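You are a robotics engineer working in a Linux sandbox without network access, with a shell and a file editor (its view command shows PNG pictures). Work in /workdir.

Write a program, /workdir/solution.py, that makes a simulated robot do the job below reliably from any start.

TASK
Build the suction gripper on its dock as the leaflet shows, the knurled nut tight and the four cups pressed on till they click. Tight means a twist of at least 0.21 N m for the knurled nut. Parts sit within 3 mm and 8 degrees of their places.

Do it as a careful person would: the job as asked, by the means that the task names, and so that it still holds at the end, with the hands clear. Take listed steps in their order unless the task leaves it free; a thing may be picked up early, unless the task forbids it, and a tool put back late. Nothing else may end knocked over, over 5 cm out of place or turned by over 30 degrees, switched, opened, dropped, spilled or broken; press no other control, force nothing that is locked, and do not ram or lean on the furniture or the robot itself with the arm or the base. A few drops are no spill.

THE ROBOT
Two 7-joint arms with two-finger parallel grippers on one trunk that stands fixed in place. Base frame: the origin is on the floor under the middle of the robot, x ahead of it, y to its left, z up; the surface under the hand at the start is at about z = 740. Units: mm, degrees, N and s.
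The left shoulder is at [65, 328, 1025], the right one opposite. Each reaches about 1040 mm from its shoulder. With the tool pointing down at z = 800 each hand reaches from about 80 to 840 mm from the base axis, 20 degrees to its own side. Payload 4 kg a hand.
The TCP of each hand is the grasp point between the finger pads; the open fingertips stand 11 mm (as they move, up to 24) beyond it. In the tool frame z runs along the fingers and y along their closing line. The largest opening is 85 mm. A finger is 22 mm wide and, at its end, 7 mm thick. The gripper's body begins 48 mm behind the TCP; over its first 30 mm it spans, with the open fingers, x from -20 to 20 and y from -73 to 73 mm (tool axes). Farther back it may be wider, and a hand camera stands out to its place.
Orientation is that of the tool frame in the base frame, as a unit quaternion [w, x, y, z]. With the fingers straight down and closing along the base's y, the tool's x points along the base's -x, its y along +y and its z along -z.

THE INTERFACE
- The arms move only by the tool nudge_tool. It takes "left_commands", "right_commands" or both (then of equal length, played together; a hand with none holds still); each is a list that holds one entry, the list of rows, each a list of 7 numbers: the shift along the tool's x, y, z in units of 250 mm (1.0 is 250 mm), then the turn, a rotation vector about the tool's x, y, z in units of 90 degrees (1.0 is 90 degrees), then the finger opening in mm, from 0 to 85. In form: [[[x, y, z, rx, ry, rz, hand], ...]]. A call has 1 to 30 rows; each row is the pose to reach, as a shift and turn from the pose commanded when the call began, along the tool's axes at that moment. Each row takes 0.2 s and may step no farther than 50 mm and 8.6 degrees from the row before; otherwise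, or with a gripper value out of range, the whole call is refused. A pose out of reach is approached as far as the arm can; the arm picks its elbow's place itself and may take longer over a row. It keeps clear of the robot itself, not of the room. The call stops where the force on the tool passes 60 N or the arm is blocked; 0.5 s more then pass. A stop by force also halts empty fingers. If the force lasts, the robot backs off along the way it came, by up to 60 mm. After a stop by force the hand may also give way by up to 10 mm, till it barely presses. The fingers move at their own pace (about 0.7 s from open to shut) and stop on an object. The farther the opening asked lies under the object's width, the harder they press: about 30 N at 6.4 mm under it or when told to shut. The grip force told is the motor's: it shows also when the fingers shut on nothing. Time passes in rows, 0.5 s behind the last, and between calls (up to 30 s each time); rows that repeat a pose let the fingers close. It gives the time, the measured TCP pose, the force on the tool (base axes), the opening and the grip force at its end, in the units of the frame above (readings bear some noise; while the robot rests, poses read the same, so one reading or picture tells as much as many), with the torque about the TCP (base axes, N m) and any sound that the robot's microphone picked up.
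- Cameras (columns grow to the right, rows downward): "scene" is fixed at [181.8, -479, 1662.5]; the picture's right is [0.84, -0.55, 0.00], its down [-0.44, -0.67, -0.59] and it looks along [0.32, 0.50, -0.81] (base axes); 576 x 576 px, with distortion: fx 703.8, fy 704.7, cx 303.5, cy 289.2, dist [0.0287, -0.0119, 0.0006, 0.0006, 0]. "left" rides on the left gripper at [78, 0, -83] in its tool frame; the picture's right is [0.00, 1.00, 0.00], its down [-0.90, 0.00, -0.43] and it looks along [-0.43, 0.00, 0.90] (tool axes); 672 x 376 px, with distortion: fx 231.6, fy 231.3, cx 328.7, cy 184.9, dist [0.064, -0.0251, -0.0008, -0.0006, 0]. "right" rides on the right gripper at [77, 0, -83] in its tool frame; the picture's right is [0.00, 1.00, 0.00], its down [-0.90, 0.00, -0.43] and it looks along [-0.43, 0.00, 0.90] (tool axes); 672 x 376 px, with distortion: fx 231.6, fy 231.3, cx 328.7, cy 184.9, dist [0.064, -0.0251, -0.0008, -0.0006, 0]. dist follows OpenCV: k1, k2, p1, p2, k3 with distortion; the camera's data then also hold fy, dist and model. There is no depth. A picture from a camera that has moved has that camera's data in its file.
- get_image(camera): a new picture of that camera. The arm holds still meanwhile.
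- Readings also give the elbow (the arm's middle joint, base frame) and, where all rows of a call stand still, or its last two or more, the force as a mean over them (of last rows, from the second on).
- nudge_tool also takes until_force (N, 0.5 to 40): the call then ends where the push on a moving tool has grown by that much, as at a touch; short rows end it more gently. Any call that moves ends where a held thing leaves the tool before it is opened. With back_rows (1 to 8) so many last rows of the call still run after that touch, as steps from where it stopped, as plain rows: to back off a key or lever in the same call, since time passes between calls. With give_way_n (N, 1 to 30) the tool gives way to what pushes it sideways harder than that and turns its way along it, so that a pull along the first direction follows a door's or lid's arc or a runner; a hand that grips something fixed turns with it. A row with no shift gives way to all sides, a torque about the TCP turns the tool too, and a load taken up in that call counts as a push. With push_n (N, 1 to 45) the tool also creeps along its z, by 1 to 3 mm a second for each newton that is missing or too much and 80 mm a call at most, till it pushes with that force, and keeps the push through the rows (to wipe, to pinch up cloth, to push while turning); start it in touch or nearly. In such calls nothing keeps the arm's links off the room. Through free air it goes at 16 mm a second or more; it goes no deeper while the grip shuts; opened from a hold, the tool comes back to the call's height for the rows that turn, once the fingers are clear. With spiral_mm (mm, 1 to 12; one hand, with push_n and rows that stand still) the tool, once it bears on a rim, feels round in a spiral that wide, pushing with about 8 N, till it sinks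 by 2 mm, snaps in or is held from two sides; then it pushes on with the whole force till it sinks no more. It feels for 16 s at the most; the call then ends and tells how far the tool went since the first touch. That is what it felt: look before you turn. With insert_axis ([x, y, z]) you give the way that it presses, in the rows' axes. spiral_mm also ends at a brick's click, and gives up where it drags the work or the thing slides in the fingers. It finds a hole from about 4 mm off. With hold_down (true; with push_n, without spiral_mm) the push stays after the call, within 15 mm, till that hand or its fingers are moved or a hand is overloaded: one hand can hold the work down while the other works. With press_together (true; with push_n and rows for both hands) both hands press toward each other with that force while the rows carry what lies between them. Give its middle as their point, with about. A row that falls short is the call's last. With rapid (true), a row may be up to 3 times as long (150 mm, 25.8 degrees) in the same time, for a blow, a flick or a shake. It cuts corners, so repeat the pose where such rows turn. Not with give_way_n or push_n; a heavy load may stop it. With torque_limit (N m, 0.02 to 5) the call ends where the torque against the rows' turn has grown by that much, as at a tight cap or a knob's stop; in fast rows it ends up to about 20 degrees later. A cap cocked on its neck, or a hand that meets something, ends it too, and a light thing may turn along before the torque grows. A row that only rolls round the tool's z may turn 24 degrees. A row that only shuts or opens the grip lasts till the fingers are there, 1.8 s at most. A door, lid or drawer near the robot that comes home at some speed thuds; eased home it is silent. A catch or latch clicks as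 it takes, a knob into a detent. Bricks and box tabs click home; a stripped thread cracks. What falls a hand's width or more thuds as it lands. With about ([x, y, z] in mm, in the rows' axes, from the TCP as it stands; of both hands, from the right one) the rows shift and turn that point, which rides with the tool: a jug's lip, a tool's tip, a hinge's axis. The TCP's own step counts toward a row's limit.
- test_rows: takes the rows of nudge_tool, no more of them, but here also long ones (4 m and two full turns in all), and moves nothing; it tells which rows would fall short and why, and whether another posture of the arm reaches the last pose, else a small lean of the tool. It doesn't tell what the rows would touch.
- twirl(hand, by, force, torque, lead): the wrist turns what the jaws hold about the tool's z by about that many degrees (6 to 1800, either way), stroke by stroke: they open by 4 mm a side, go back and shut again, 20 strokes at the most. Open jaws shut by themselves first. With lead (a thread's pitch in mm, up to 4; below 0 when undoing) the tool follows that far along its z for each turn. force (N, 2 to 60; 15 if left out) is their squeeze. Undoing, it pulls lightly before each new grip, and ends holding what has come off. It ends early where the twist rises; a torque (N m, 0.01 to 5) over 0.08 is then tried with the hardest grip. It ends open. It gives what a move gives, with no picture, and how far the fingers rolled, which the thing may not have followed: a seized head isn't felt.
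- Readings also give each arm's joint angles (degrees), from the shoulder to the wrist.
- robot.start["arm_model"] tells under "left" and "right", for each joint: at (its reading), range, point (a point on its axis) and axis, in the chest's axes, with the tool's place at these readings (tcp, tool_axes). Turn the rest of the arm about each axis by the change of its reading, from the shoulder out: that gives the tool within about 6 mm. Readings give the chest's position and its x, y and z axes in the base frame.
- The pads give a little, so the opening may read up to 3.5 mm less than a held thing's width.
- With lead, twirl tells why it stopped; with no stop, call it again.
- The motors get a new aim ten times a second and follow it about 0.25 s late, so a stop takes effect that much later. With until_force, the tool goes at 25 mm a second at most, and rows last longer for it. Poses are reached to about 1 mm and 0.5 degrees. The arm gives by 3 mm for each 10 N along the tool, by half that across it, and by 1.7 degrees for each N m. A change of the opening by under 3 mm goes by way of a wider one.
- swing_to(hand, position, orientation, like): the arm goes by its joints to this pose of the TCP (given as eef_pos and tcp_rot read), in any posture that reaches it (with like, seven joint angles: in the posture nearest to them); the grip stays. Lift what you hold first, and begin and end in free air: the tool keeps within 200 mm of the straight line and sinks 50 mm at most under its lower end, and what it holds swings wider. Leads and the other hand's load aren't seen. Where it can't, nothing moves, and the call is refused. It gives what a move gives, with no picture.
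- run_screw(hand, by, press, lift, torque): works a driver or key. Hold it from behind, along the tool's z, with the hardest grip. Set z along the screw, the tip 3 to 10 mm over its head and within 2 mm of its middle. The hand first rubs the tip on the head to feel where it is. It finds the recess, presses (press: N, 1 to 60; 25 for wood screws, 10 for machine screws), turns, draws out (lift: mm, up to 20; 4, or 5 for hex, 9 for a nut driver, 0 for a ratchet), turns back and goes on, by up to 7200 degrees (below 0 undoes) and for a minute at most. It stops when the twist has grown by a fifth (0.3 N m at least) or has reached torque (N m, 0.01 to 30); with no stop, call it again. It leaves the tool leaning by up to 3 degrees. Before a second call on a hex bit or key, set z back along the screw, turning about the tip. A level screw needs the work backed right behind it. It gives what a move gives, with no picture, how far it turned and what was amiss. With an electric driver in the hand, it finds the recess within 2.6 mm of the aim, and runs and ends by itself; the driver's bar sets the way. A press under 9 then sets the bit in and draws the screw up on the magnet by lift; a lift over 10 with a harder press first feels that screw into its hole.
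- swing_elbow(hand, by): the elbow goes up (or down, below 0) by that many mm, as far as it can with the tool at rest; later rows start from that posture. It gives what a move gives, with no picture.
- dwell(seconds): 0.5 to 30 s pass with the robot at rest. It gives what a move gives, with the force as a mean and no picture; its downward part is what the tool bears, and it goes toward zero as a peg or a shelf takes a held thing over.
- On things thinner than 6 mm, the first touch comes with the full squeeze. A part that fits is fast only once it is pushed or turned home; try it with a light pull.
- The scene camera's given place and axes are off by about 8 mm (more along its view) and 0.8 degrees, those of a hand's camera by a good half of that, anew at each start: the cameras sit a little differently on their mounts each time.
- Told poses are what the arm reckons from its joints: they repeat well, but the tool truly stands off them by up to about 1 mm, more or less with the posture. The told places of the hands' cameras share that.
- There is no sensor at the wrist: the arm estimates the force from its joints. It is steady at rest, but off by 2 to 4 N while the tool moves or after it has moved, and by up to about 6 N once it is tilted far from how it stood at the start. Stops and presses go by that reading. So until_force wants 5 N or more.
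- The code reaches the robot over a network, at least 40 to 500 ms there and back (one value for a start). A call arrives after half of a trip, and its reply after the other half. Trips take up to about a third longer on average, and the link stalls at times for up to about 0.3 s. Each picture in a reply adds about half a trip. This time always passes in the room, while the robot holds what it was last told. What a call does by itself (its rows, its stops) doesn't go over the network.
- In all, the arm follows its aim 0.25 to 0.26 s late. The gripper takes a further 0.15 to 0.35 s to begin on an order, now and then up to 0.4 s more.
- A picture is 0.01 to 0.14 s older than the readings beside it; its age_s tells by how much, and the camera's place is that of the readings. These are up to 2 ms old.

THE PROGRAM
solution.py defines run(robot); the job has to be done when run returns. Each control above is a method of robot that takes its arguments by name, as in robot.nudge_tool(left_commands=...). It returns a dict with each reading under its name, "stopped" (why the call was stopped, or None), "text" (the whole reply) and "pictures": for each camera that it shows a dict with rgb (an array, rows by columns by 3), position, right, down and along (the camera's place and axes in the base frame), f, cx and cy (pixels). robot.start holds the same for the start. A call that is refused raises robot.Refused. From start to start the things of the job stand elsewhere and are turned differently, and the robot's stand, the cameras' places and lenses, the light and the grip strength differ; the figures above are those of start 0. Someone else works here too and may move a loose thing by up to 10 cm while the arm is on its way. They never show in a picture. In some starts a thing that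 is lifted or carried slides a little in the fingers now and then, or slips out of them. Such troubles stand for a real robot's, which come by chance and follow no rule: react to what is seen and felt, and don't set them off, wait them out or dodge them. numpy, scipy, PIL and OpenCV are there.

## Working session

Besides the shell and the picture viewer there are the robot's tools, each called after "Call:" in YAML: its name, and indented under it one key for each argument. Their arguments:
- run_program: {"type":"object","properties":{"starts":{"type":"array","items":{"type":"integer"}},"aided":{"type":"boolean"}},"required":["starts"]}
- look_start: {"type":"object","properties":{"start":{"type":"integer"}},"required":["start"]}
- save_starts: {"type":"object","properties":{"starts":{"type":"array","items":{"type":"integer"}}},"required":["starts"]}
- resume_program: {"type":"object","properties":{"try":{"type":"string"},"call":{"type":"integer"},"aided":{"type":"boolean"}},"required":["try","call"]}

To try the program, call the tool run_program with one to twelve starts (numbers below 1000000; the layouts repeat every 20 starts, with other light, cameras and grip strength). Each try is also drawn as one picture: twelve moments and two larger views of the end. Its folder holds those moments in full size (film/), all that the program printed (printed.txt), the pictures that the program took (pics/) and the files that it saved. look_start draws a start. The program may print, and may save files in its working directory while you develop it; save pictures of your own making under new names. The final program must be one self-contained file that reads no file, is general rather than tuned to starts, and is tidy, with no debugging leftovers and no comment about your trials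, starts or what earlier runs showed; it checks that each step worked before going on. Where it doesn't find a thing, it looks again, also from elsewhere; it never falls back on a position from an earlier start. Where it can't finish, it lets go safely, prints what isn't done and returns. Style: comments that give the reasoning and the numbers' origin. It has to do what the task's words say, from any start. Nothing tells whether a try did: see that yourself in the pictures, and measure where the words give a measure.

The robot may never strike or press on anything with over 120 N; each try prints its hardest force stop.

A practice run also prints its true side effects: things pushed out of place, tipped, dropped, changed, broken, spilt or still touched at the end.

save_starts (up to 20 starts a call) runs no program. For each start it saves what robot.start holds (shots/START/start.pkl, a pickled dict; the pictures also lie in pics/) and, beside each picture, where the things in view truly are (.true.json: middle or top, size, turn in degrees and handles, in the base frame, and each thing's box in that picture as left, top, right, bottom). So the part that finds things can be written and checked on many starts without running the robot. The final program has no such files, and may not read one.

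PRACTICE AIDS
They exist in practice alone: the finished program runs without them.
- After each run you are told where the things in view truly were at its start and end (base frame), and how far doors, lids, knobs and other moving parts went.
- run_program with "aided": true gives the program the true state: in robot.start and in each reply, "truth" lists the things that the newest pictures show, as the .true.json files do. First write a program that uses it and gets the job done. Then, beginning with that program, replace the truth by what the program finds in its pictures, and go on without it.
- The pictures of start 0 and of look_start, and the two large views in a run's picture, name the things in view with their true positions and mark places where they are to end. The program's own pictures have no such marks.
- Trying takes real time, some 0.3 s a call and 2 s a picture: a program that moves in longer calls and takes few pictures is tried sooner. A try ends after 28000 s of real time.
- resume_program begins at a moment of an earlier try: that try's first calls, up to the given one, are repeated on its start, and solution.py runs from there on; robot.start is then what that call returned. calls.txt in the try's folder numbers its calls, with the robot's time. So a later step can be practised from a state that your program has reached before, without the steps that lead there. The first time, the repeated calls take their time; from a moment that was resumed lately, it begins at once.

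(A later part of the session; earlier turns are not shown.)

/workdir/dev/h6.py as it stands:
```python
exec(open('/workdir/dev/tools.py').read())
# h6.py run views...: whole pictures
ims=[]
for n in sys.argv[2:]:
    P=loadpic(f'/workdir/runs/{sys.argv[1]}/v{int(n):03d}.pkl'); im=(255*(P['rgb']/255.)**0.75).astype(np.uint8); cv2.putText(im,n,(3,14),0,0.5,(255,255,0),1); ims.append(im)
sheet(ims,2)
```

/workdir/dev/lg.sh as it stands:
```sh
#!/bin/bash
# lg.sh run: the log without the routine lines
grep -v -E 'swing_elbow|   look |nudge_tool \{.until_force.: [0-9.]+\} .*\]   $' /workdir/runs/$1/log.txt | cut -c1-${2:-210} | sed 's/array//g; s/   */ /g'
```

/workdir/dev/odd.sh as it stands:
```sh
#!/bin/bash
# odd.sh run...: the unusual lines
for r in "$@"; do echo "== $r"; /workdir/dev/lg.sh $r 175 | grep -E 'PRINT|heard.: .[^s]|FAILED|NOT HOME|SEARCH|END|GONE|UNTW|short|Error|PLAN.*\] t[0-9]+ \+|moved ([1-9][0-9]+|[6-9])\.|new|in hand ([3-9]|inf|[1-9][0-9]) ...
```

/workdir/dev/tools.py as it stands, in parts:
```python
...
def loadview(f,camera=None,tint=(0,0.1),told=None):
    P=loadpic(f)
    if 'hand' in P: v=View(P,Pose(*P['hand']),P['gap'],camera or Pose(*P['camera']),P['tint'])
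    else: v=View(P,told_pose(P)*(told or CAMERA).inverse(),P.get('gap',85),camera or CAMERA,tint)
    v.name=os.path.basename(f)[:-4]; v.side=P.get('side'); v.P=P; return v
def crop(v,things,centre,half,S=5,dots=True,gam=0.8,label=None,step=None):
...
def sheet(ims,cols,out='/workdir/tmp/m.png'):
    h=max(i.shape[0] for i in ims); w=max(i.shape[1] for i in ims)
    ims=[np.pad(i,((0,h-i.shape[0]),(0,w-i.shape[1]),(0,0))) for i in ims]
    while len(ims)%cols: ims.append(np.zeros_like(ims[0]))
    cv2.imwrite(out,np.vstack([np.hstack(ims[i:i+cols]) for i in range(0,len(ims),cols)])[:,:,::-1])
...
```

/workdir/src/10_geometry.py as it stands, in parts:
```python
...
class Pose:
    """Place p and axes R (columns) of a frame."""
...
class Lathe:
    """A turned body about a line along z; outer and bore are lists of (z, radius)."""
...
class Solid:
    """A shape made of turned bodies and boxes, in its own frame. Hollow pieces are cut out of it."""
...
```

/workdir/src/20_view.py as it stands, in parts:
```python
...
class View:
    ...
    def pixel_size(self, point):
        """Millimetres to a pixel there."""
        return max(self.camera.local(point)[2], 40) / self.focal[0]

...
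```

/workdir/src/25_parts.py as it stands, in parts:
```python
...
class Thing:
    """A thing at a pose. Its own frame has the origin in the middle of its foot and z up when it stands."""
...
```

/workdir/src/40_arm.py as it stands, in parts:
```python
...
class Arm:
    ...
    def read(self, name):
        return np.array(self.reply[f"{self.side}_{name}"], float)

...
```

```bash
cd /workdir && dev/odd.sh 016_start7 016_start9 016_start10 016_start12
```

```text
== 016_start7
 94.0 c25 PLAN l stem [605.3 28.6 765. ] t0 c1.4/1.4 y20 l0 w14 tip17.0 -> [525. 250.] t0 +0.0 y20 l0 (4.9s)
 122.0 c29 PLAN l stem [604.7 27.7 765. ] t0 c0.6/0.6 y20 l0 w14 tip17.0 -> [525. 250.] t0 +0.0 y20 l0 (0.8s)
 167.9 c48 now sleeve [359.3 185. 763. ] tilt 0.0 yaw 0.0 m1.49 moved 71.0 TRUE [359.0, 187.0, 763.0] tilt 0 err [ 0.3 -2. 0. ]
 167.9 c48 GONE sleeve [418.9 146.5 763. ] tilt 0.0 yaw 0.0 m1.50 TRUE [359.0, 187.0, 763.0] tilt 0 err [ 59.9 -40.5 0. ]
 167.9 c48 PRINT Trying again: the sleeve is not in the fingers as planned.
 248.9 c78 PLAN r cup [503.3 -42.3 756.7] t66 c4.8/5.7 y-27 l-15 w41 tip28.5 -> [375. -50.] t0 +0.0 y-60 l51 (5.8s)
 264.4 c81 PLAN r cup [502.6 -42.2 756.7] t66 c4.0/4.9 y-30 l-15 w41 tip28.5 -> [375. -50.] t0 +0.0 y-60 l51 (0.1s)
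 288.0 c91 PLAN l nut [658.3 57.7 747.3] t0 c1.7/1.7 y0 l0 w31 tip3.3 -> [475. 375.] t0 +0.0 y0 l0 (4.7s)
 305.2 c94 PLAN l nut [659.5 58. 747.3] t0 c1.2/1.2 y0 l0 w31 tip3.3 -> [475. 375.] t0 +0.0 y0 l0 (1.1s)
1089.6 c334 PRINT The gripper is built.
1089.6 c334 END real 1564 cpu 195
== 016_start9
 79.8 c24 PLAN l stem [612.7 88.2 765. ] t0 c1.1/1.1 y0 l0 w14 tip17.0 -> [350. 150.] t0 +0.0 y0 l0 (8.7s)
 106.6 c28 PLAN l stem [613.7 87.3 765. ] t0 c0.6/0.6 y0 l0 w14 tip17.0 -> [350. 150.] t0 +0.0 y0 l0 (0.8s)
 143.8 c44 in hand 3.3 [-1.7 -0.1 2. -1.5 0. ] 0.45 [-2.1 0.1 2.7 -1.6 0. ] 0.49 TRUE [702.0, 101.0, 763.0] tilt 0 err [-1.2 0.6 -2. ]
 147.9 c46 in hand 4.0 [-0.5 0.2 0.5 0.1 0. ] 0.48 [-0.3 0.1 0.5 -0.2 0. ] 0.51 TRUE [535.0, 102.0, 939.0] tilt 0 err [-0.6 -0.1 -2.3]
 185.9 c63 now ring [418.4 198.3 749.4] tilt 0.0 yaw -0.0 m1.26 moved 76.7 TRUE [420.0, 197.0, 749.0] tilt 0 err [-1.6 1.3 0.4]
 185.9 c63 GONE ring [489.7 226.4 749.4] tilt 0.0 yaw 0.0 m1.26 TRUE [420.0, 197.0, 749.0] tilt 0 err [69.7 29.4 0.4]
 185.9 c63 PRINT Trying again: the ring is not in the fingers as planned.
 188.8 c65 now cup [ 565.2 -271.2 771.8] tilt 0.0 yaw -0.0 m1.63 moved 8.2 TRUE [569.0, -279.0, 772.0] tilt 0 err [-3.8 7.8 -0.2]
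 188.8 c65 now filter [ 580.2 -221.8 763. ] tilt 0.0 yaw -0.0 m1.53 moved 6.9 TRUE [584.0, -228.0, 763.0] tilt 0 err [-3.8 6.2 0. ]
 188.8 c65 GONE cup [ 568.4 -278.8 771.8] tilt 0.0 yaw -0.0 m1.57 TRUE [569.0, -279.0, 772.0] tilt 0 err [-0.6 0.2 -0.2]
 188.8 c65 GONE filter [ 583.7 -227.7 763. ] tilt 0.0 yaw 0.0 m1.36 TRUE [584.0, -228.0, 763.0] tilt 0 err [-0.3 0.3 0. ]
 219.4 c79 PLAN l cup [535.3 14.1 757.9] t82 c4.8/6.0 y-94 l-27 w36 tip10.9 -> [325. -0.] t0 +1.1 y60 l55 (6.1s)
 232.1 c82 PLAN l cup [536.9 9.2 757.9] t82 c4.2/5.4 y-94 l-27 w36 tip10.9 -> [325. -0.] t0 +1.1 y60 l55 (0.1s)
 431.3 c168 now cup [ 565.4 -271.4 771.8] tilt 0.0 yaw -0.0 m1.58 moved 7.6 TRUE [569.0, -279.0, 772.0] tilt 0 err [-3.6 7.6 -0.2]
 431.3 c168 GONE cup [ 569.1 -278.1 771.8] tilt 0.0 yaw -0.0 m1.54 TRUE [569.0, -279.0, 772.0] tilt 0 err [ 0.1 0.9 -0.2]
 572.3 c233 now cup [ 568.6 -277.7 771.8] tilt 0.0 yaw -0.0 m1.58 moved 7.1 TRUE [569.0, -279.0, 772.0] tilt 0 err [-0.4 1.3 -0.2]
 572.3 c233 GONE cup [ 565.4 -271.4 771.8] tilt 0.0 yaw -0.0 m1.58 TRUE [569.0, -279.0, 772.0] tilt 0 err [-3.6 7.6 -0.2]
 965.3 c330 PRINT The gripper is built.
 965.3 c330 END real 1449 cpu 188
== 016_start10
 84.9 c24 PLAN l nut [709.8 114.8 747.3] t0 c3.2/3.2 y0 l3 w31 tip4.5 -> [525. 350.] t0 +0.0 y0 l3 (5.2s)
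 110.6 c27 PLAN l nut [710.3 114.6 747.3] t0 c2.6/2.6 y0 l3 w31 tip4.5 -> [525. 350.] t0 +0.0 y0 l3 (0.6s)
 163.8 c51 PLAN l ring [829.2 52. 749.4] t0 c4.4/5.1 y-20 l27 w54 tip8.2 -> [475. 225.] t0 +0.0 y-80 l27 (10.6s)
 177.7 c53 PLAN l ring [828.6 51.6 749.4] t0 c3.6/4.3 y-20 l27 w54 tip8.2 -> [475. 225.] t0 +0.0 y-80 l27 (3.7s)
 235.0 c77 PLAN l filter [612.5 178.2 749. ] t0 c1.5/1.6 y90 l0 w16 tip3.0 -> [475. 225.] t0 +0.0 y60 l0 (4.1s)
 246.2 c80 PLAN l filter [615.6 178.6 749. ] t0 c0.9/1.0 y90 l0 w16 tip3.0 -> [475. 225.] t0 +0.0 y60 l0 (0.6s)
 329.9 c119 PLAN r filter [ 616.5 -178.4 763. ] t0 c1.2/1.6 y0 l0 w16 tip3.0 -> [450. 150.] t0 +0.0 y0 l0 (14.5s)
 352.9 c122 PLAN r filter [ 616.3 -179.1 763. ] t0 c0.7/1.2 y0 l0 w16 tip3.0 -> [450. 150.] t0 +0.0 y0 l0 (1.3s)
 566.4 c217 nudge_tool {} [558.6 -31.1 915.8] F [ 1.8 0.7 -0.9] gap 0.0 j [ 37 43 13 68 -10 71 -23] stopped in row 8 (right hand): the held thing left the tool 
 567.3 c218 SEARCH ['stem']
 571.5 c221 now stem [ 532.2 -105.6 749.5] tilt 102.6 yaw -114.0 m1.14 moved 258.4 TRUE [533.0, -105.0, 750.0] tilt 103 err [-0.8 -0.6 -0.5]
 571.5 c221 PRINT Trying again: the stem slipped out of the fingers.
 608.6 c237 PLAN r stem [ 532.6 -104.6 749.7] t104 c5.7/6.7 y-114 l-51 w23 tip9.0 -> [ 475. -125.] t0 +2.8 y-80 l53 (6.2s)
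 626.5 c240 PLAN r stem [ 532. -105.5 749.5] t102 c5.1/6.1 y-115 l-51 w23 tip9.6 -> [ 475. -125.] t0 +2.0 y-80 l51 (0.7s)
1049.2 c349 PLAN r cup [ 823.1 -215.2 757.8] t0 c3.8/4.0 y0 l21 w41 tip22.5 -> [ 475. -100.] t0 +0.0 y-20 l21 (10.1s)
1066.6 c351 PLAN r cup [ 823.8 -214.8 757.8] t0 c3.0/3.3 y0 l21 w41 tip22.5 -> [ 475. -100.] t0 +0.0 y-20 l21 (3.0s)
1136.3 c381 PRINT The gripper is built.
1136.3 c381 END real 1641 cpu 233
== 016_start12
 83.6 c24 PLAN l filter [560.6 113.1 757.9] t90 c4.3/4.5 y-127 l-9 w16 tip1.9 -> [425. -50.] t90 +0.0 y-140 l-9 (3.3s)
 113.5 c28 PLAN l filter [559.3 107.7 759. ] t0 c2.7/2.8 y-130 l-9 w16 tip5.3 -> [425. -50.] t0 +0.0 y-120 l-9 (3.4s)
 118.6 c30 PLAN l filter [558.9 107.7 759. ] t0 c2.6/2.8 y-130 l-9 w16 tip5.3 -> [425. -50.] t0 +0.0 y-120 l-9 (1.0s)
 205.6 c70 PLAN l filter [664.6 179.7 749. ] t0 c1.2/1.2 y0 l0 w16 tip3.0 -> [525. 425.] t0 +0.0 y0 l0 (2.5s)
 210.3 c72 PLAN l filter [665.3 179.2 749. ] t0 c0.9/0.9 y0 l0 w16 tip3.0 -> [525. 425.] t0 +0.0 y0 l0 (0.6s)
 228.2 c82 PLAN l cup [509. 90.4 757.8] t180 c5.9/6.8 y-160 l-39 w36 tip19.6 -> [450. 550.] t82 +0.0 y140 l59 (4.1s)
 241.2 c85 PLAN l cup [507.7 87.5 757.8] t180 c5.1/6.0 y-160 l-39 w36 tip19.6 -> [450. 550.] t82 +0.0 y140 l59 (0.4s)
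 273.9 c97 now cup [442.3 543.3 757.9] tilt 82.3 yaw 143.0 m1.41 moved 9.6 
 273.9 c97 GONE cup [448.7 550.4 757.9] tilt 82.3 yaw 139.9 m0.00 
 364.1 c135 nudge_tool {} [499.8 68.3 818.5] F [ 2.2 -0.5 1.6] gap 0.0 j [ 28 42 -4 91 4 48 -84] stopped in row 1 (left hand): the held thing left the tool 
 364.9 c136 SEARCH ['filter']
 368.2 c138 now filter [487.6 81.7 747.9] tilt 90.0 yaw 130.0 m1.40 moved 165.0 TRUE [488.0, 81.0, 748.0] tilt 90 err [-0.4 0.7 -0.1]
 368.2 c138 PRINT Trying again: the filter slipped out of the fingers.
 370.7 c140 PLAN l stem [458.4 69.9 765. ] t0 c1.0/1.0 y-30 l0 w14 tip21.0 -> [400. 0.] t0 +0.0 y-40 l0 (20.5s)
 394.0 c142 PLAN l stem [459. 70.3 765. ] t0 c0.4/0.4 y-30 l0 w14 tip21.0 -> [400. 0.] t0 +0.0 y-40 l0 (0.9s)
 411.4 c152 PLAN r filter [ 764.1 -226.6 749. ] t0 c2.6/2.6 y0 l9 w16 tip5.0 -> [ 425. -125.] t0 +0.0 y0 l9 (14.9s)
 434.8 c155 PLAN r filter [ 763.5 -226.9 749. ] t0 c2.0/2.0 y0 l9 w16 tip5.0 -> [ 425. -125.] t0 +0.0 y0 l9 (2.4s)
 491.1 c181 PLAN r filter [750.3 -44.7 749. ] t0 c3.2/3.4 y0 l15 w16 tip6.5 -> [ 425. -125.] t0 +0.0 y-20 l15 (9.6s)
 507.8 c184 PLAN r filter [750.2 -44. 749. ] t0 c2.6/2.8 y0 l15 w16 tip6.5 -> [ 425. -125.] t0 +0.0 y-20 l15 (3.0s)
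 521.7 c189 nudge_tool {} [ 442.6 -119. 806.8] F [-1.1 0. 2.3] gap 0.0 j [ 56 34 25 118 -5 21 -49] stopped in row 13 (right hand): the held thing left the tool
 522.5 c190 SEARCH ['filter']
 527.4 c193 now filter [612.6 -70.8 761.9] tilt 90.0 yaw 92.1 m1.12 moved 195.8 TRUE [618.0, -71.0, 757.0] tilt 44 err [-5.4 0.2 4.9]
 527.4 c193 PRINT Trying again: the filter slipped out of the fingers.
 531.0 c195 PLAN r filter [612.6 -70.8 761.9] t90 c9.4/9.7 y92 l51 w16 tip6.9 -> [ 425. -125.] t0 +3.0 y80 l-39 (0.4s)
 544.2 c198 PLAN r filter [616.7 -70.7 761.9] t90 c1.5/1.5 y87 l0 w16 tip9.0 -> [ 425. -125.] t90 +0.0 y80 l0 (0.2s)
 572.1 c211 PRINT Trying again: the filter is not in the fingers as planned.
 575.1 c213 PLAN l filter [616.9 -69.8 761.9] t90 c7.4/8.0 y-110 l51 w16 tip6.9 -> [ 425. -125.] t0 +3.0 y-160 l-39 (0.8s)
 605.9 c223 PLAN r filter [621.5 -70.1 761.9] t90 c6.5/6.8 y108 l51 w16 tip6.9 -> [ 425. -125.] t0 +3.0 y80 l-39 (0.4s)
 613.0 c226 PLAN r filter [617.1 -70.7 761.9] t90 c1.7/1.9 y-93 l0 w16 tip9.0 -> [ 425. -125.] t90 +0.0 y-40 l0 (0.2s)
 629.0 c232 in hand 5.8 [ 0.1 -0. 0. -0.1 -0. ] 0.02 [ 7.7 0.1 0. -0. -0. ] 0.32 TRUE [619.0, -71.0, 757.0] tilt 45 err [-1.1 -7.4 5. ]
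 638.8 c236 PRINT Trying again: the filter is not in the fingers as planned.
 641.9 c238 PLAN l filter [617. -70.1 761.9] t90 c7.4/8.0 y-109 l51 w16 tip6.9 -> [ 425. -125.] t0 +3.0 y-160 l-39 (0.3s)
 667.8 c245 PLAN r filter [622. -69.8 761.9] t90 c6.4/6.8 y120 l51 w16 tip6.9 -> [ 425. -125.] t0 +3.0 y80 l-39 (0.4s)
 675.5 c248 PLAN r filter [617.1 -70.9 761.9] t90 c7.7/7.9 y91 l51 w16 tip6.9 -> [ 425. -125.] t0 +3.0 y80 l-39 (0.0s)
 695.0 c256 PRINT Trying again: the filter is not in the fingers as planned.
 698.3 c258 PLAN l filter [616.8 -69.1 761.9] t90 c7.4/8.0 y-109 l51 w16 tip6.9 -> [ 425. -125.] t0 +3.0 y-160 l-39 (0.4s)
 727.6 c268 PLAN r filter [622. -69.1 761.9] t90 c6.4/6.8 y123 l51 w16 tip6.9 -> [ 425. -125.] t0 +3.0 y80 l-39 (0.4s)
 736.1 c271 PLAN l filter [616.8 -70.1 761.9] t90 c2.3/2.6 y-91 l3 w16 tip8.8 -> [ 425. -125.] t90 +0.0 y-80 l3 (0.2s)
 752.2 c276 in hand 7.3 [-0.1 0. -0. -0.1 0. ] 0.04 [ 7. -0.5 0.1 -0.1 -0. ] 0.19 TRUE [617.0, -70.0, 758.0] tilt 42 err [ 0.2 -7. 3.8]
 766.5 c282 PRINT Trying again: the filter is not in the fingers as planned.
 770.4 c284 PLAN l filter [615.1 -69.5 761.9] t90 c2.6/3.1 y88 l-3 w16 tip9.2 -> [ 425. -125.] t90 +0.0 y40 l-3 (0.5s)
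 789.0 c289 now filter [620. -69.1 761.9] tilt 90.0 yaw 123.6 m1.26 moved 6.4 TRUE [617.0, -70.0, 757.0] tilt 41 err [3. 0.9 4.9]
 789.0 c289 GONE filter [615.4 -64.7 763. ] tilt 0.0 yaw 0.0 m1.06 TRUE [617.0, -70.0, 757.0] tilt 41 err [-1.6 5.3 6. ]
 789.0 c289 PLAN r filter [620. -69.1 761.9] t90 c6.4/6.8 y124 l51 w16 tip6.9 -> [ 425. -125.] t0 +3.0 y80 l-39 (0.4s)
 797.9 c292 PLAN l filter [615.9 -70. 761.9] t90 c2.8/3.3 y105 l-3 w16 tip9.2 -> [ 425. -125.] t90 +0.0 y40 l-3 (0.2s)
 820.5 c301 in hand 4.6 [-0.1 -0. -0. 0.1 -0. ] 0.22 [-0. 0.2 9.8 -0. -0. ] 0.25 TRUE [425.0, -124.0, 777.0] tilt 40 err [-0.2 -0.2 7.4]
 829.7 c307 PLAN l filter [ 430.2 -122.9 747.9] t90 c6.4/7.2 y-127 l51 w16 tip6.9 -> [ 425. -175.] t0 +3.0 y-180 l-39 (0.3s)
 841.3 c311 PLAN l filter [ 430.2 -122.9 747.9] t90 c6.1/6.8 y-127 l51 w16 tip6.9 -> [ 425. -175.] t0 +3.0 y-180 l-39 (0.1s)
 896.1 c338 PRINT Trying again: no filter is to be seen where a hand can get at it.
 901.3 c341 PRINT Trying again: no filter is to be seen where a hand can get at it.
 907.1 c344 PRINT Trying again: no filter is to be seen where a hand can get at it.
 912.7 c347 PRINT Trying again: no filter is to be seen where a hand can get at it.
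 918.8 c350 PRINT Trying again: no filter is to be seen where a hand can get at it.
 924.9 c353 PRINT Trying again: no filter is to be seen where a hand can get at it.
 930.7 c356 PRINT Stopped: no filter is to be seen where a hand can get at it.
 940.9 c360 PRINT Not done: 1 x filter, 4 x stem, 1 x retainer, 1 x nut, 4 x cup
 940.9 c360 END real 1316 cpu 226
```

```bash
cd /workdir && dev/lg.sh 016_start12 200 | awk '$1>=535 && $1<=700' | head -50; grep -n 'look' runs/016_start12/log.txt | awk '$2>=520 && $2<=640' | head -30; cat dev/h7.py; sed -n 1,40p dev/tools.py
```

```text
 544.2 c198 now filter [616.7 -70.7 761.9] tilt 90.0 yaw 86.8 m1.32 moved 4.1 TRUE [618.0, -71.0, 757.0] tilt 44 err [-1.3 0.3 4.9]
 544.2 c198 PLAN r filter [616.7 -70.7 761.9] t90 c1.5/1.5 y87 l0 w16 tip9.0 -> [ 425. -125.] t90 +0.0 y80 l0 (0.2s)
 548.8 c201 now filter [616.3 -65.2 763. ] tilt 0.0 yaw 0.0 m1.26 moved 5.6 TRUE [618.0, -71.0, 757.0] tilt 44 err [-1.7 5.8 6. ]
 548.8 c201 PLAN none None
 548.8 c201 PLAN r filter [616.3 -65.2 763. ] t0 c1.4/3.8 y90 l0 w16 tip9.0 -> port 2 +22.0 y50 l0 (1.3s)
 551.7 c203 now filter [616. -65.1 763. ] tilt 0.0 yaw 0.0 m1.23 moved 0.3 TRUE [618.0, -71.0, 757.0] tilt 44 err [-2. 5.9 6. ]
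 551.7 c203 PLAN r filter [616. -65.1 763. ] t0 c1.3/3.8 y90 l0 w16 tip9.0 -> port 2 +22.0 y50 l0 (1.2s)
 572.1 c211 now cup [ 572.4 -208.6 771.8] tilt 0.0 yaw 0.0 m1.67 moved 3.3 TRUE [572.0, -210.0, 772.0] tilt 0 err [ 0.4 1.4 -0.2]
 572.1 c211 now filter [616.9 -69.8 761.9] tilt 90.0 yaw 70.1 m1.35 moved 4.8 TRUE [619.0, -71.0, 757.0] tilt 45 err [-2.1 1.2 4.9]
 572.1 c211 PRINT Trying again: the filter is not in the fingers as planned.
 572.1 c211 CHECK
 575.1 c213 seat (([586. , 203.4, 831.1]), ([-0.3, -0. , -0.9]), 'yaw 0.2 twist 0.0') s0.65
 575.1 c213 HOME filter [0.41 0. ] TRUE [587.0, 203.0, 841.0] tilt 0 err [-1.1 0.5 0. ]
 575.1 c213 seat (([638.2, 151.6, 831.2]), ([ 0.1, -0. , -0.8]), 'yaw 0.2 twist -0.0') s0.65
 575.1 c213 HOME filter [0.32 0. ] TRUE [638.0, 151.0, 841.0] tilt 0 err [0.2 0.7 0. ]
 575.1 c213 ==== STEP 5 ('filter', 2, 92, 120) real 882
 575.1 c213 PLAN l filter [616.9 -69.8 761.9] t90 c7.4/8.0 y-110 l51 w16 tip6.9 -> [ 425. -125.] t0 +3.0 y-160 l-39 (0.8s)
 592.0 c218 now filter [618.9 -68.7 763. ] tilt 0.0 yaw -0.0 m1.17 moved 2.3 TRUE [619.0, -71.0, 757.0] tilt 45 err [-0.1 2.3 6. ]
 592.0 c218 PLAN none None
 592.0 c218 PLAN r filter [618.9 -68.7 763. ] t0 c1.8/4.1 y0 l0 w16 tip9.0 -> port 2 +22.0 y0 l0 (1.7s)
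 605.9 c223 now cup [ 726.4 -288.3 757.8] tilt 0.0 yaw -0.0 m1.54 moved 3.1 TRUE [726.0, -291.0, 758.0] tilt 0 err [ 0.4 2.7 -0.2]
 605.9 c223 now cup [ 573.4 -207.9 771.8] tilt 0.0 yaw 0.0 m1.64 moved 3.0 TRUE [572.0, -210.0, 772.0] tilt 0 err [ 1.4 2.1 -0.2]
 605.9 c223 now filter [621.5 -70.1 761.9] tilt 90.0 yaw 107.6 m1.23 moved 3.0 TRUE [619.0, -71.0, 757.0] tilt 45 err [2.5 0.9 4.9]
 605.9 c223 PLAN none Step(kind='filter', port=2, seat=92, entry=120)
 605.9 c223 PLAN r filter [621.5 -70.1 761.9] t90 c6.5/6.8 y108 l51 w16 tip6.9 -> [ 425. -125.] t0 +3.0 y80 l-39 (0.4s)
 613.0 c226 now filter [617.1 -70.7 761.9] tilt 90.0 yaw 87.4 m1.25 moved 4.5 TRUE [619.0, -71.0, 757.0] tilt 45 err [-1.9 0.3 4.9]
 613.0 c226 PLAN r filter [617.1 -70.7 761.9] t90 c1.7/1.9 y-93 l0 w16 tip9.0 -> [ 425. -125.] t90 +0.0 y-40 l0 (0.2s)
 629.0 c232 in hand 5.8 [ 0.1 -0. 0. -0.1 -0. ] 0.02 [ 7.7 0.1 0. -0. -0. ] 0.32 TRUE [619.0, -71.0, 757.0] tilt 45 err [-1.1 -7.4 5. ]
 638.8 c236 now filter [488.3 81. 747.9] tilt 90.0 yaw 132.9 m1.52 moved 3.2 TRUE [488.0, 81.0, 748.0] tilt 90 err [ 0.3 -0. -0.1]
 638.8 c236 now filter [617. -70.1 761.9] tilt 90.0 yaw 70.6 m1.29 moved 0.6 TRUE [619.0, -71.0, 757.0] tilt 45 err [-2. 0.9 4.9]
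 638.8 c236 PRINT Trying again: the filter is not in the fingers as planned.
 638.8 c236 CHECK
 641.9 c238 seat (([586.3, 203.2, 831.4]), ([ 0.3, -0.3, -0.6]), 'yaw 0.2 twist 0.0') s0.65
 641.9 c238 HOME filter [0.4 0. ] TRUE [587.0, 203.0, 841.0] tilt 0 err [-0.6 0.3 0. ]
 641.9 c238 seat (([638.5, 151.4, 831.5]), ([-0. , -0. , -0.5]), 'yaw 0.2 twist 0.1') s0.65
 641.9 c238 HOME filter [0.32 0. ] TRUE [638.0, 151.0, 841.0] tilt 0 err [0.5 0.4 0. ]
 641.9 c238 ==== STEP 5 ('filter', 2, 92, 120) real 963
 641.9 c238 PLAN l filter [617. -70.1 761.9] t90 c7.4/8.0 y-109 l51 w16 tip6.9 -> [ 425. -125.] t0 +3.0 y-160 l-39 (0.3s)
 655.1 c241 now filter [619. -68.6 763. ] tilt 0.0 yaw -0.0 m1.20 moved 2.5 TRUE [619.0, -71.0, 757.0] tilt 45 err [-0. 2.4 6. ]
 655.1 c241 PLAN none None
 655.1 c241 PLAN r filter [619. -68.6 763. ] t0 c1.8/4.1 y0 l0 w16 tip9.0 -> port 2 +22.0 y0 l0 (1.8s)
 667.8 c245 now cup [ 573.8 -207.8 771.8] tilt 0.0 yaw 0.0 m1.63 moved 3.4 TRUE [572.0, -210.0, 772.0] tilt 0 err [ 1.8 2.2 -0.2]
 667.8 c245 now filter [622. -69.8 761.9] tilt 90.0 yaw 119.5 m1.18 moved 3.3 TRUE [619.0, -71.0, 757.0] tilt 45 err [3. 1.2 4.9]
 667.8 c245 PLAN none Step(kind='filter', port=2, seat=92, entry=120)
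 667.8 c245 PLAN r filter [622. -69.8 761.9] t90 c6.4/6.8 y120 l51 w16 tip6.9 -> [ 425. -125.] t0 +3.0 y80 l-39 (0.4s)
 675.5 c248 now cup [739.4 189.6 757.8] tilt 0.0 yaw -0.0 m1.53 moved 3.7 TRUE [740.0, 185.0, 758.0] tilt 0 err [-0.6 4.6 -0.2]
 675.5 c248 now filter [485. 83.1 747.9] tilt 90.0 yaw 134.2 m1.51 moved 3.6 TRUE [488.0, 81.0, 748.0] tilt 90 err [-3. 2.1 -0.1]
 675.5 c248 now filter [617.1 -70.9 761.9] tilt 90.0 yaw 91.2 m1.27 moved 5.0 TRUE [619.0, -71.0, 757.0] tilt 45 err [-1.9 0.1 4.9]
 675.5 c248 PLAN r filter [617.1 -70.9 761.9] t90 c7.7/7.9 y91 l51 w16 tip6.9 -> [ 425. -125.] t0 +3.0 y80 l-39 (0.0s)
 695.0 c256 now cup [738.9 185.7 757.8] tilt 0.0 yaw 0.0 m1.59 moved 4.0 TRUE [740.0, 185.0, 758.0] tilt 0 err [-1.1 0.7 -0.2]
225: 527.4 c193    look v058 right [387.59 -25.33 933.31] gap 85.1
229: 531.0 c195    look v059 right [473.27 151.45 952.65] gap 85.1
237: 544.2 c198    look v060 right [611.49 -87.1  851.09] gap 85.1
241: 548.8 c201    look v061 right [617.26 -70.32 851.66] gap 85.1
245: 551.7 c203    look v062 right [615.83 -65.47 856.97] gap 85.1
250: 572.1 c211    look v063 right [508.36 -65.17 933.09] gap 85.1
255: 575.1 c213    look v064 right [471.32 151.   953.01] gap 85.1
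264: 592.0 c218    look v065 left [623.75 -53.37 851.53] gap 85.1
270: 605.9 c223    look v066 right [620.51 -69.52 856.46] gap 85.1
277: 613.0 c226    look v067 right [624.42 -85.98 852.09] gap 85.1
282: 629.0 c232    look v068 right [618.26 -72.61 781.56] gap 16.0
284: 638.8 c236    look v069 right [508.1  -68.38 932.28] gap 85.1
exec(open('/workdir/dev/tools.py').read())
# h7.py run x y z half views...: crops round a point, with the things as the next picture knows them
run=sys.argv[1]; c=np.array(sys.argv[2:5],float); half=int(sys.argv[5]); ims=[]
for n in map(int,sys.argv[6:]):
    v=loadview(f'/workdir/runs/{run}/v{n:03d}.pkl')
    try: N=pickle.load(open(f'/workdir/runs/{run}/v{n+1:03d}.pkl','rb'))
    except Exception: N=v.P
    th=[Thing(k,Pose(p,R)) for k,p,R in N['things']]
    ims+=[crop(v,[(u.solid,u.pose) for u in th if apart(u.middle,c)<90],c,half,S=150/half,label=v.name,gam=0.7,dots=d) for d in (False,True)]
sheet(ims,4)
import glob,pickle,json,sys,os,time
SRC=''.join(open(f).read()+'\n\n' for f in sorted(glob.glob('/workdir/src/*.py')))
exec(compile(SRC,'src','exec'))
np.set_printoptions(precision=2,suppress=True,linewidth=200)
def loadpic(f):
    if f.endswith('.png'):
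        P=json.load(open(f[:-4]+'.json')); P['rgb']=cv2.imread(f)[:,:,::-1].copy(); return P
    d=pickle.load(open(f,'rb')); d=d if 'rgb' in d else list(d['pictures'].values())[0]
    if d['rgb'].ndim<3: d['rgb']=cv2.imdecode(d['rgb'],1)
    return d
def loadview(f,camera=None,tint=(0,0.1),told=None):
    P=loadpic(f)
    if 'hand' in P: v=View(P,Pose(*P['hand']),P['gap'],camera or Pose(*P['camera']),P['tint'])
    else: v=View(P,told_pose(P)*(told or CAMERA).inverse(),P.get('gap',85),camera or CAMERA,tint)
    v.name=os.path.basename(f)[:-4]; v.side=P.get('side'); v.P=P; return v
def crop(v,things,centre,half,S=5,dots=True,gam=0.8,label=None,step=None):
    c=np.round(v.project(np.array(centre,float))).astype(int)
    M=np.array([[S,0,-S*(c[0]-half)],[0,S,-S*(c[1]-half)]],float); n=int(2*half*S)
    im=cv2.warpAffine(v.rgb,M,(n,n),flags=cv2.INTER_CUBIC); im=(255*(im/255.)**gam).astype(np.uint8)
    if dots:
        for sol,pose in things:
            p,_=sol.visible_edges(pose.local(v.eye),step or norm(v.eye-pose.p)/v.focal[0]*2.5)
            for u in (v.project(pose(p))-(c-half))*S:
                cv2.circle(im,(int(u[0]*16),int(u[1]*16)),14,(255,0,255),-1,cv2.LINE_AA,4)
    if label: cv2.putText(im,str(label),(3,14),0,0.5,(255,255,0),1)
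    return im
def sheet(ims,cols,out='/workdir/tmp/m.png'):
    h=max(i.shape[0] for i in ims); w=max(i.shape[1] for i in ims)
    ims=[np.pad(i,((0,h-i.shape[0]),(0,w-i.shape[1]),(0,0))) for i in ims]
    while len(ims)%cols: ims.append(np.zeros_like(ims[0]))
    cv2.imwrite(out,np.vstack([np.hstack(ims[i:i+cols]) for i in range(0,len(ims),cols)])[:,:,::-1])
def survey_views(s):
    fs=sorted(glob.glob('/workdir/runs/0%s_start%d/v*.pkl'%('09' if s<10 else '10',s)))
    return [loadview(f,told=CAMERA.shifted((-2.45,0.7,3.85)) if s==18 and i<4 else None) for i,f in enumerate(fs)]
def truth(s):
    return json.load(open('/workdir/runs/0%s_start%d/truth.json'%('09' if s<10 else '10',s)))
AB={'marker sleeve':'sleeve','bumper ring':'ring','manifold':'manifold','stem retainer':'retainer','bronze filter':'filter','cup stem':'stem','knurled nut':'nut','suction cup':'cup'}
def room_of(v,run):
    f=sorted(glob.glob(f'/workdir/runs/{run}/state*.pkl'))[0]; st=pickle.load(open(f,'rb'))
    r=Room(); r.inland=st['inland']; r.twist=v.P['twist']; r.things=[Thing(k,Pose(p,R)) for k,p,R in v.P['things']]
```

```bash
cd /workdir && python3 dev/h7.py 016_start12 618 -71 757 40 58 60 61 65 68 69 && cp tmp/m.png tmp/m1.png; python3 dev/h6.py 016_start12 59 69; sed -n 246,250p runs/016_start12/log.txt | cut -c1-250
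```

```text
 551.7 c203     now filter [616.  -65.1 763. ] tilt 0.0 yaw 0.0 m1.23 moved 0.3 TRUE [618.0, -71.0, 757.0] tilt 44 err [-2.   5.9  6. ]
 551.7 c203 PLAN r filter [616.  -65.1 763. ] t0 c1.3/3.8 y90 l0 w16 tip9.0 -> port 2 +22.0 y50 l0 (1.2s)
 558.6 c205       nudge_tool {'until_force': 10.0} [617.3 -66.1 787.9] F [-1.3  2.6  1.1] gap 26.2 j [ 33  56  17  66 -16  60  75]   
 572.1 c210       swing_elbow {'by': 300} [508.3 -65.3 933. ] F [1.7 1.4 2.6] gap 85.1 j [ 53  24  17 106  17  32 -51]   
 572.1 c211    look v063 right [508.36 -65.17 933.09] gap 85.1
```

View /workdir/tmp/m1.png

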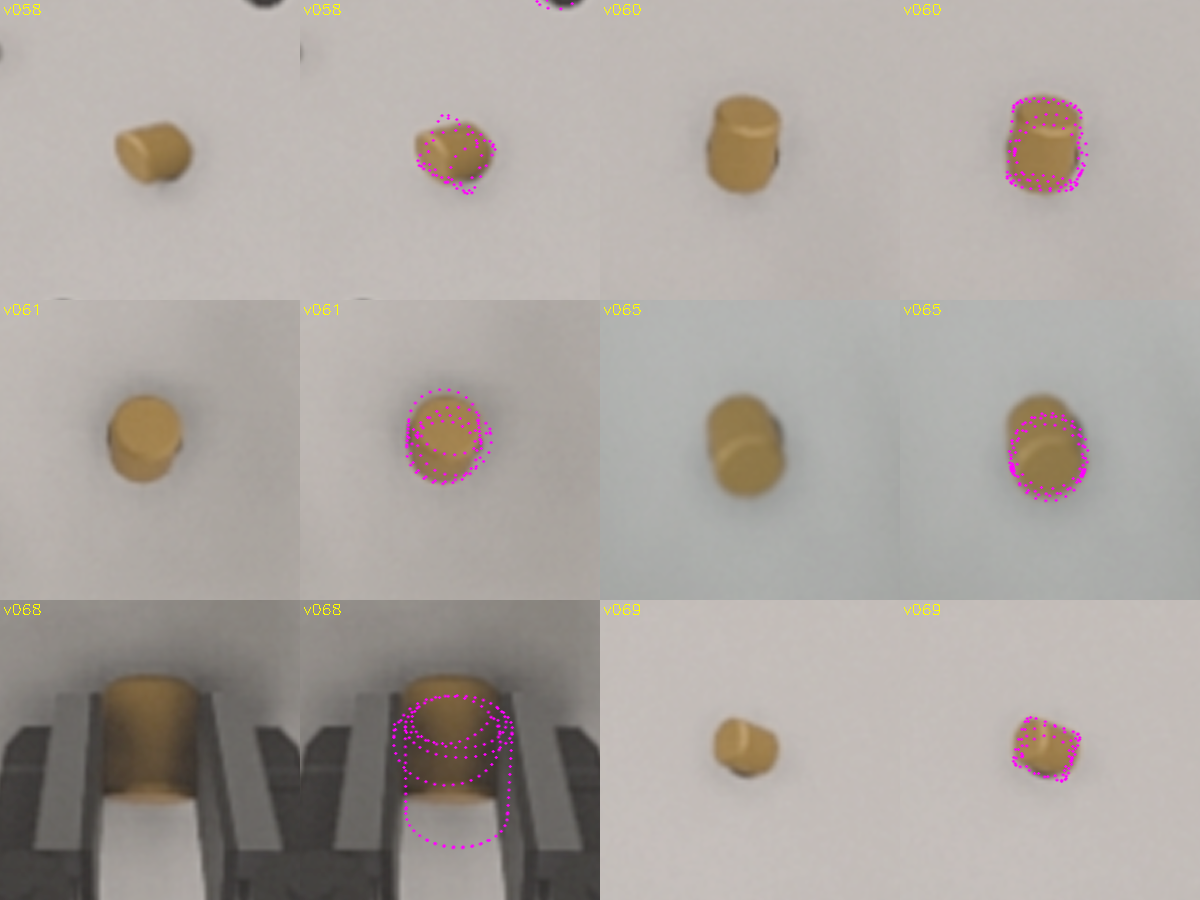

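View /workdir/tmp/m.png

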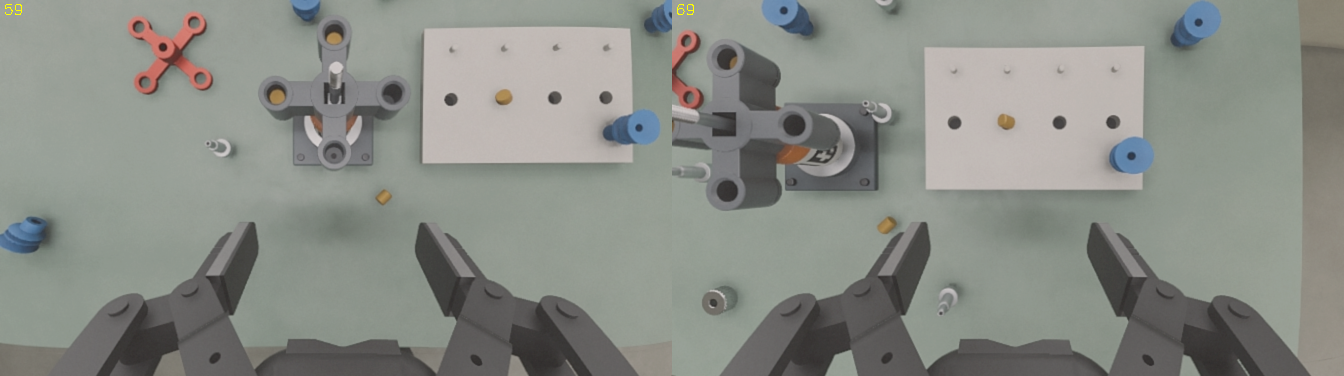

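```bash
cd /workdir && for r in runs/01[2356]_start*; do grep -B7 'left the tool' $r/log.txt | grep -E 'left the tool|in hand|PLAN' | tail -n 8 | cut -c1-150 | sed "s|^|$(basename $r) |"; done | head -40; cat dev/dry.py
```

```text
012_start1 1426.8 c454 PLAN r cup [ 464.1 -409.   757.8] t180 c5.0/6.1 y-140 l-45 w36 tip24.4 -> [475. 125.] t82 +0.0 y-20 l53 (5.0s)
012_start1 1438.2 c456 PLAN r cup [ 466.8 -407.6  757.8] t180 c4.2/5.3 y-140 l-45 w36 tip24.4 -> [475. 125.] t82 +0.0 y-20 l53 (1.8s)
012_start1 1449.4 c460     in hand 1.1 [ 0.3  0.1 -1.  -0.6  0. ] 0.55 [ 0.3  0.1 -1.1 -0.9  0. ] 0.55 TRUE [535.0, -49.0, 908.0] tilt 0 err [ -68.7 -358.5 -149.
012_start1 1459.5 c462       nudge_tool {} [464.9 128.2 803.3] F [ 1.4  1.6 -0.9] gap 0.0 j [  80   61   15   80   51   56 -128]  stopped in row 7 (right hand): 
016_start10  543.8 c208 PLAN r stem [ 497.7 -336.2  765. ] t0 c0.7/1.3 y0 l0 w14 tip17.0 -> port 2 +0.0 y0 l0 (1.3s)
016_start10  553.2 c211 PLAN r stem [ 498.3 -335.1  765. ] t0 c0.2/0.8 y0 l0 w14 tip17.0 -> port 2 +0.0 y0 l0 (0.3s)
016_start10  560.8 c215     in hand 0.9 [-0.2  0.1 -0.   0.1 -0. ] 0.45 [-0.5  0.1  0.2  0.3 -0. ] 0.45 TRUE [498.0, -335.0, 765.0] tilt 1 err [ 0.2 -0.7  0. ]
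016_start10  566.4 c217       nudge_tool {} [558.6 -31.1 915.8] F [ 1.8  0.7 -0.9] gap 0.0 j [ 37  43  13  68 -10  71 -23]  stopped in row 8 (right hand): the hel
016_start12  351.6 c129 PLAN l filter [424.7 -46.8 749. ] t0 c1.1/3.0 y50 l0 w16 tip9.0 -> port 1 +22.0 y50 l0 (0.9s)
016_start12  359.8 c133     in hand 0.5 [ 0.2 -0.   0.2  0.1 -0. ] 0.37 [ 0.1 -0.1  0.3  0.1 -0. ] 0.37 TRUE [425.0, -47.0, 749.0] tilt 0 err [-0.8  1.2 -0.2]
016_start12  364.1 c135       nudge_tool {} [499.8  68.3 818.5] F [ 2.2 -0.5  1.6] gap 0.0 j [ 28  42  -4  91   4  48 -84]  stopped in row 1 (left hand): the held
016_start12  491.1 c181 PLAN r filter [750.3 -44.7 749. ] t0 c3.2/3.4 y0 l15 w16 tip6.5 -> [ 425. -125.] t0 +0.0 y-20 l15 (9.6s)
016_start12  507.8 c184 PLAN r filter [750.2 -44.  749. ] t0 c2.6/2.8 y0 l15 w16 tip6.5 -> [ 425. -125.] t0 +0.0 y-20 l15 (3.0s)
016_start12  518.3 c188     in hand 0.3 [ 0.   0.   0.  -0.1  0. ] 0.40 [ 0.   0.1  0.  -0.1  0. ] 0.41 TRUE [750.0, -45.0, 749.0] tilt 0 err [ 0.2  0.7 -0. ]
016_start12  521.7 c189       nudge_tool {} [ 442.6 -119.   806.8] F [-1.1  0.   2.3] gap 0.0 j [ 56  34  25 118  -5  21 -49]  stopped in row 13 (right hand): the
exec(open('/workdir/dev/tools.py').read())
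cal=pickle.load(open('/workdir/tmp/cal.pkl','rb'))
class Fake: pass
def setup(s):
    vs=survey_views(s)
    for v in vs: c=cal[s,v.side]; v.adjust(Pose(c[0],c[1]),c[2])
    R=Room(); R.map_table(vs); R.things=[Thing(k,Pose(p,r)) for k,p,r in pickle.load(open('/workdir/tmp/all%d.pkl'%s,'rb'))]
    if R.one('leaflet'): R.fence_off_leaflet()
    d=R.one('dock'); R.replace(d,Thing('dock',Pose(d.pose.p,turn(Z,wrap(d.yaw,90)))))
    for t in truth(s):   # true places and postures where known
        k=AB[t['name']]; c=np.array(t['centre']); o=min((u for u in R.things if u.kind==k),key=lambda u:apart(u.middle,c))
        if apart(o.middle,c)>15: o=min((u for u in R.things if u.kind==k),key=lambda u:R.from_edge(u.middle))
        tilt=min(LOOKS[k].tilts,key=lambda a:abs(a-t['tilt'])); lev=t['foot_top_z'][0] if tilt in(0,180) else 740
        R.replace(o,Thing(k,resting(SHAPES[k],c,tipped(o.yaw,tilt),lev)))
    rb=Fake(); rb.start=pickle.load(open('/workdir/shots/%d/start.pkl'%s,'rb')); arms=[Arm(rb,x) for x in('left','right')]
    for a in arms: a.pose=a.park
    return R,arms
def show(plan):
    k=plan.pick; y,l=yaw_and_lean(k.hand); y2,l2=yaw_and_lean(plan.put); e=Thing(k.part.kind,plan.put*k.hold.part)
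    return '%s %s %s t%.0f c%.1f/%.1f y%.0f l%.0f w%.0f tip%.1f -> %s y%.0f l%.0f'%(k.arm.side[0],k.part.kind,k.part.middle[:2].round(),k.part.pose.tilt,k.cost,plan.cost,wrap(y),l,k.hold.width,k.hold.part.local(fingertips(k.hold.width)*Z)[2],'+%.1f'%(e.foot-740-plan.step.seat) if plan.step else '%s t%.0f +%.1f'%(e.middle[:2].round(),e.pose.tilt,e.foot-740),wrap(y2),l2)
if __name__=='__main__':
  for s in map(int,sys.argv[2:]):
    R,arms=setup(s); P=Planner(R,arms); print('start',s); t00=time.time()
    for step in STEPS:
        for n in range(14):
            t0=time.time(); plan=P.next_move(step)
            if not plan: print('  NO PLAN',step,[(t.middle.round(),t.pose.tilt) for t in R.loose() if t.kind==step.kind]); break
            if sys.argv[1]=='v' or not plan.step or plan.pick.cost>3.3: print('  ',show(plan),'%.1fs'%(time.time()-t0),flush=True)
            for a in arms: a.pose=a.park
            plan.pick.arm.pose=plan.put.shifted(80*Z); R.replace(plan.pick.part,None)
            if plan.step: R.mount(step); break
            e=Thing(plan.pick.part.kind,plan.put*plan.pick.hold.part); R.things.append(Thing(e.kind,resting(e.solid,e.middle,tipped(heading(e.pose.axis) if e.lies else e.yaw,e.pose.tilt),740)))
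    print('   t=%.0f'%(time.time()-t00))
```

```bash
cd /workdir && grep -n 'look' runs/016_start12/log.txt | sed -n 9,20p | cut -c1-90; cat > tmp/bolt.py <<'P'
exec(open('/workdir/dev/tools.py').read())
run='016_start12'; ims=[]
for n in (12,13,59,69):
    v=loadview(f'/workdir/runs/{run}/v{n:03d}.pkl')
    d=[Thing(k,Pose(p,R)) for k,p,R in v.P['things'] if k=='dock'][0]
    S=Solid(*d.solid.pieces,*[Lathe([(10,4.5),(14,4.5)],at=(x,y)) for x in(-43,43) for y in(-43,43)])
    c=d.pose((0,0,10)); h=int(75/v.pixel_size(c))
    ims+=[crop(v,[(S,d.pose)],c,h,S=200/h,label=v.name,gam=0.6,dots=dd) for dd in (False,True)]
sheet(ims,4)
P
python3 tmp/bolt.py
```

```text
9:  62.5 c22    look v009 right [ 491.7  -103.95 1012.8 ] gap 85.1
11:  83.6 c24    look v010 right [ 455.15  148.88 1013.06] gap 85.1
39: 113.5 c28    look v011 left [552.12 100.66 850.22] gap 85.1
44: 118.6 c30    look v012 left [554.08 101.76 848.89] gap 85.1
48: 126.6 c34    look v013 left [554.32 101.43 780.58] gap 16.0
50: 130.3 c36    look v014 left [420.89 -56.71 803.06] gap 16.0
53: 136.5 c40    look v015 left [421.24 -57.14 841.05] gap 25.5
58: 146.4 c43    look v016 left [621.63 236.86 869.29] gap 59.7
64: 156.1 c48    look v017 left [622.37 233.78 797.75] gap 48.6
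66: 159.8 c50    look v018 left [586.44 151.22 972.38] gap 48.6
72: 174.7 c56    look v019 left [588.83 151.43 930.89] gap 60.0
77: 179.9 c58    look v020 left [483.26 342.37 839.11] gap 84.7
```

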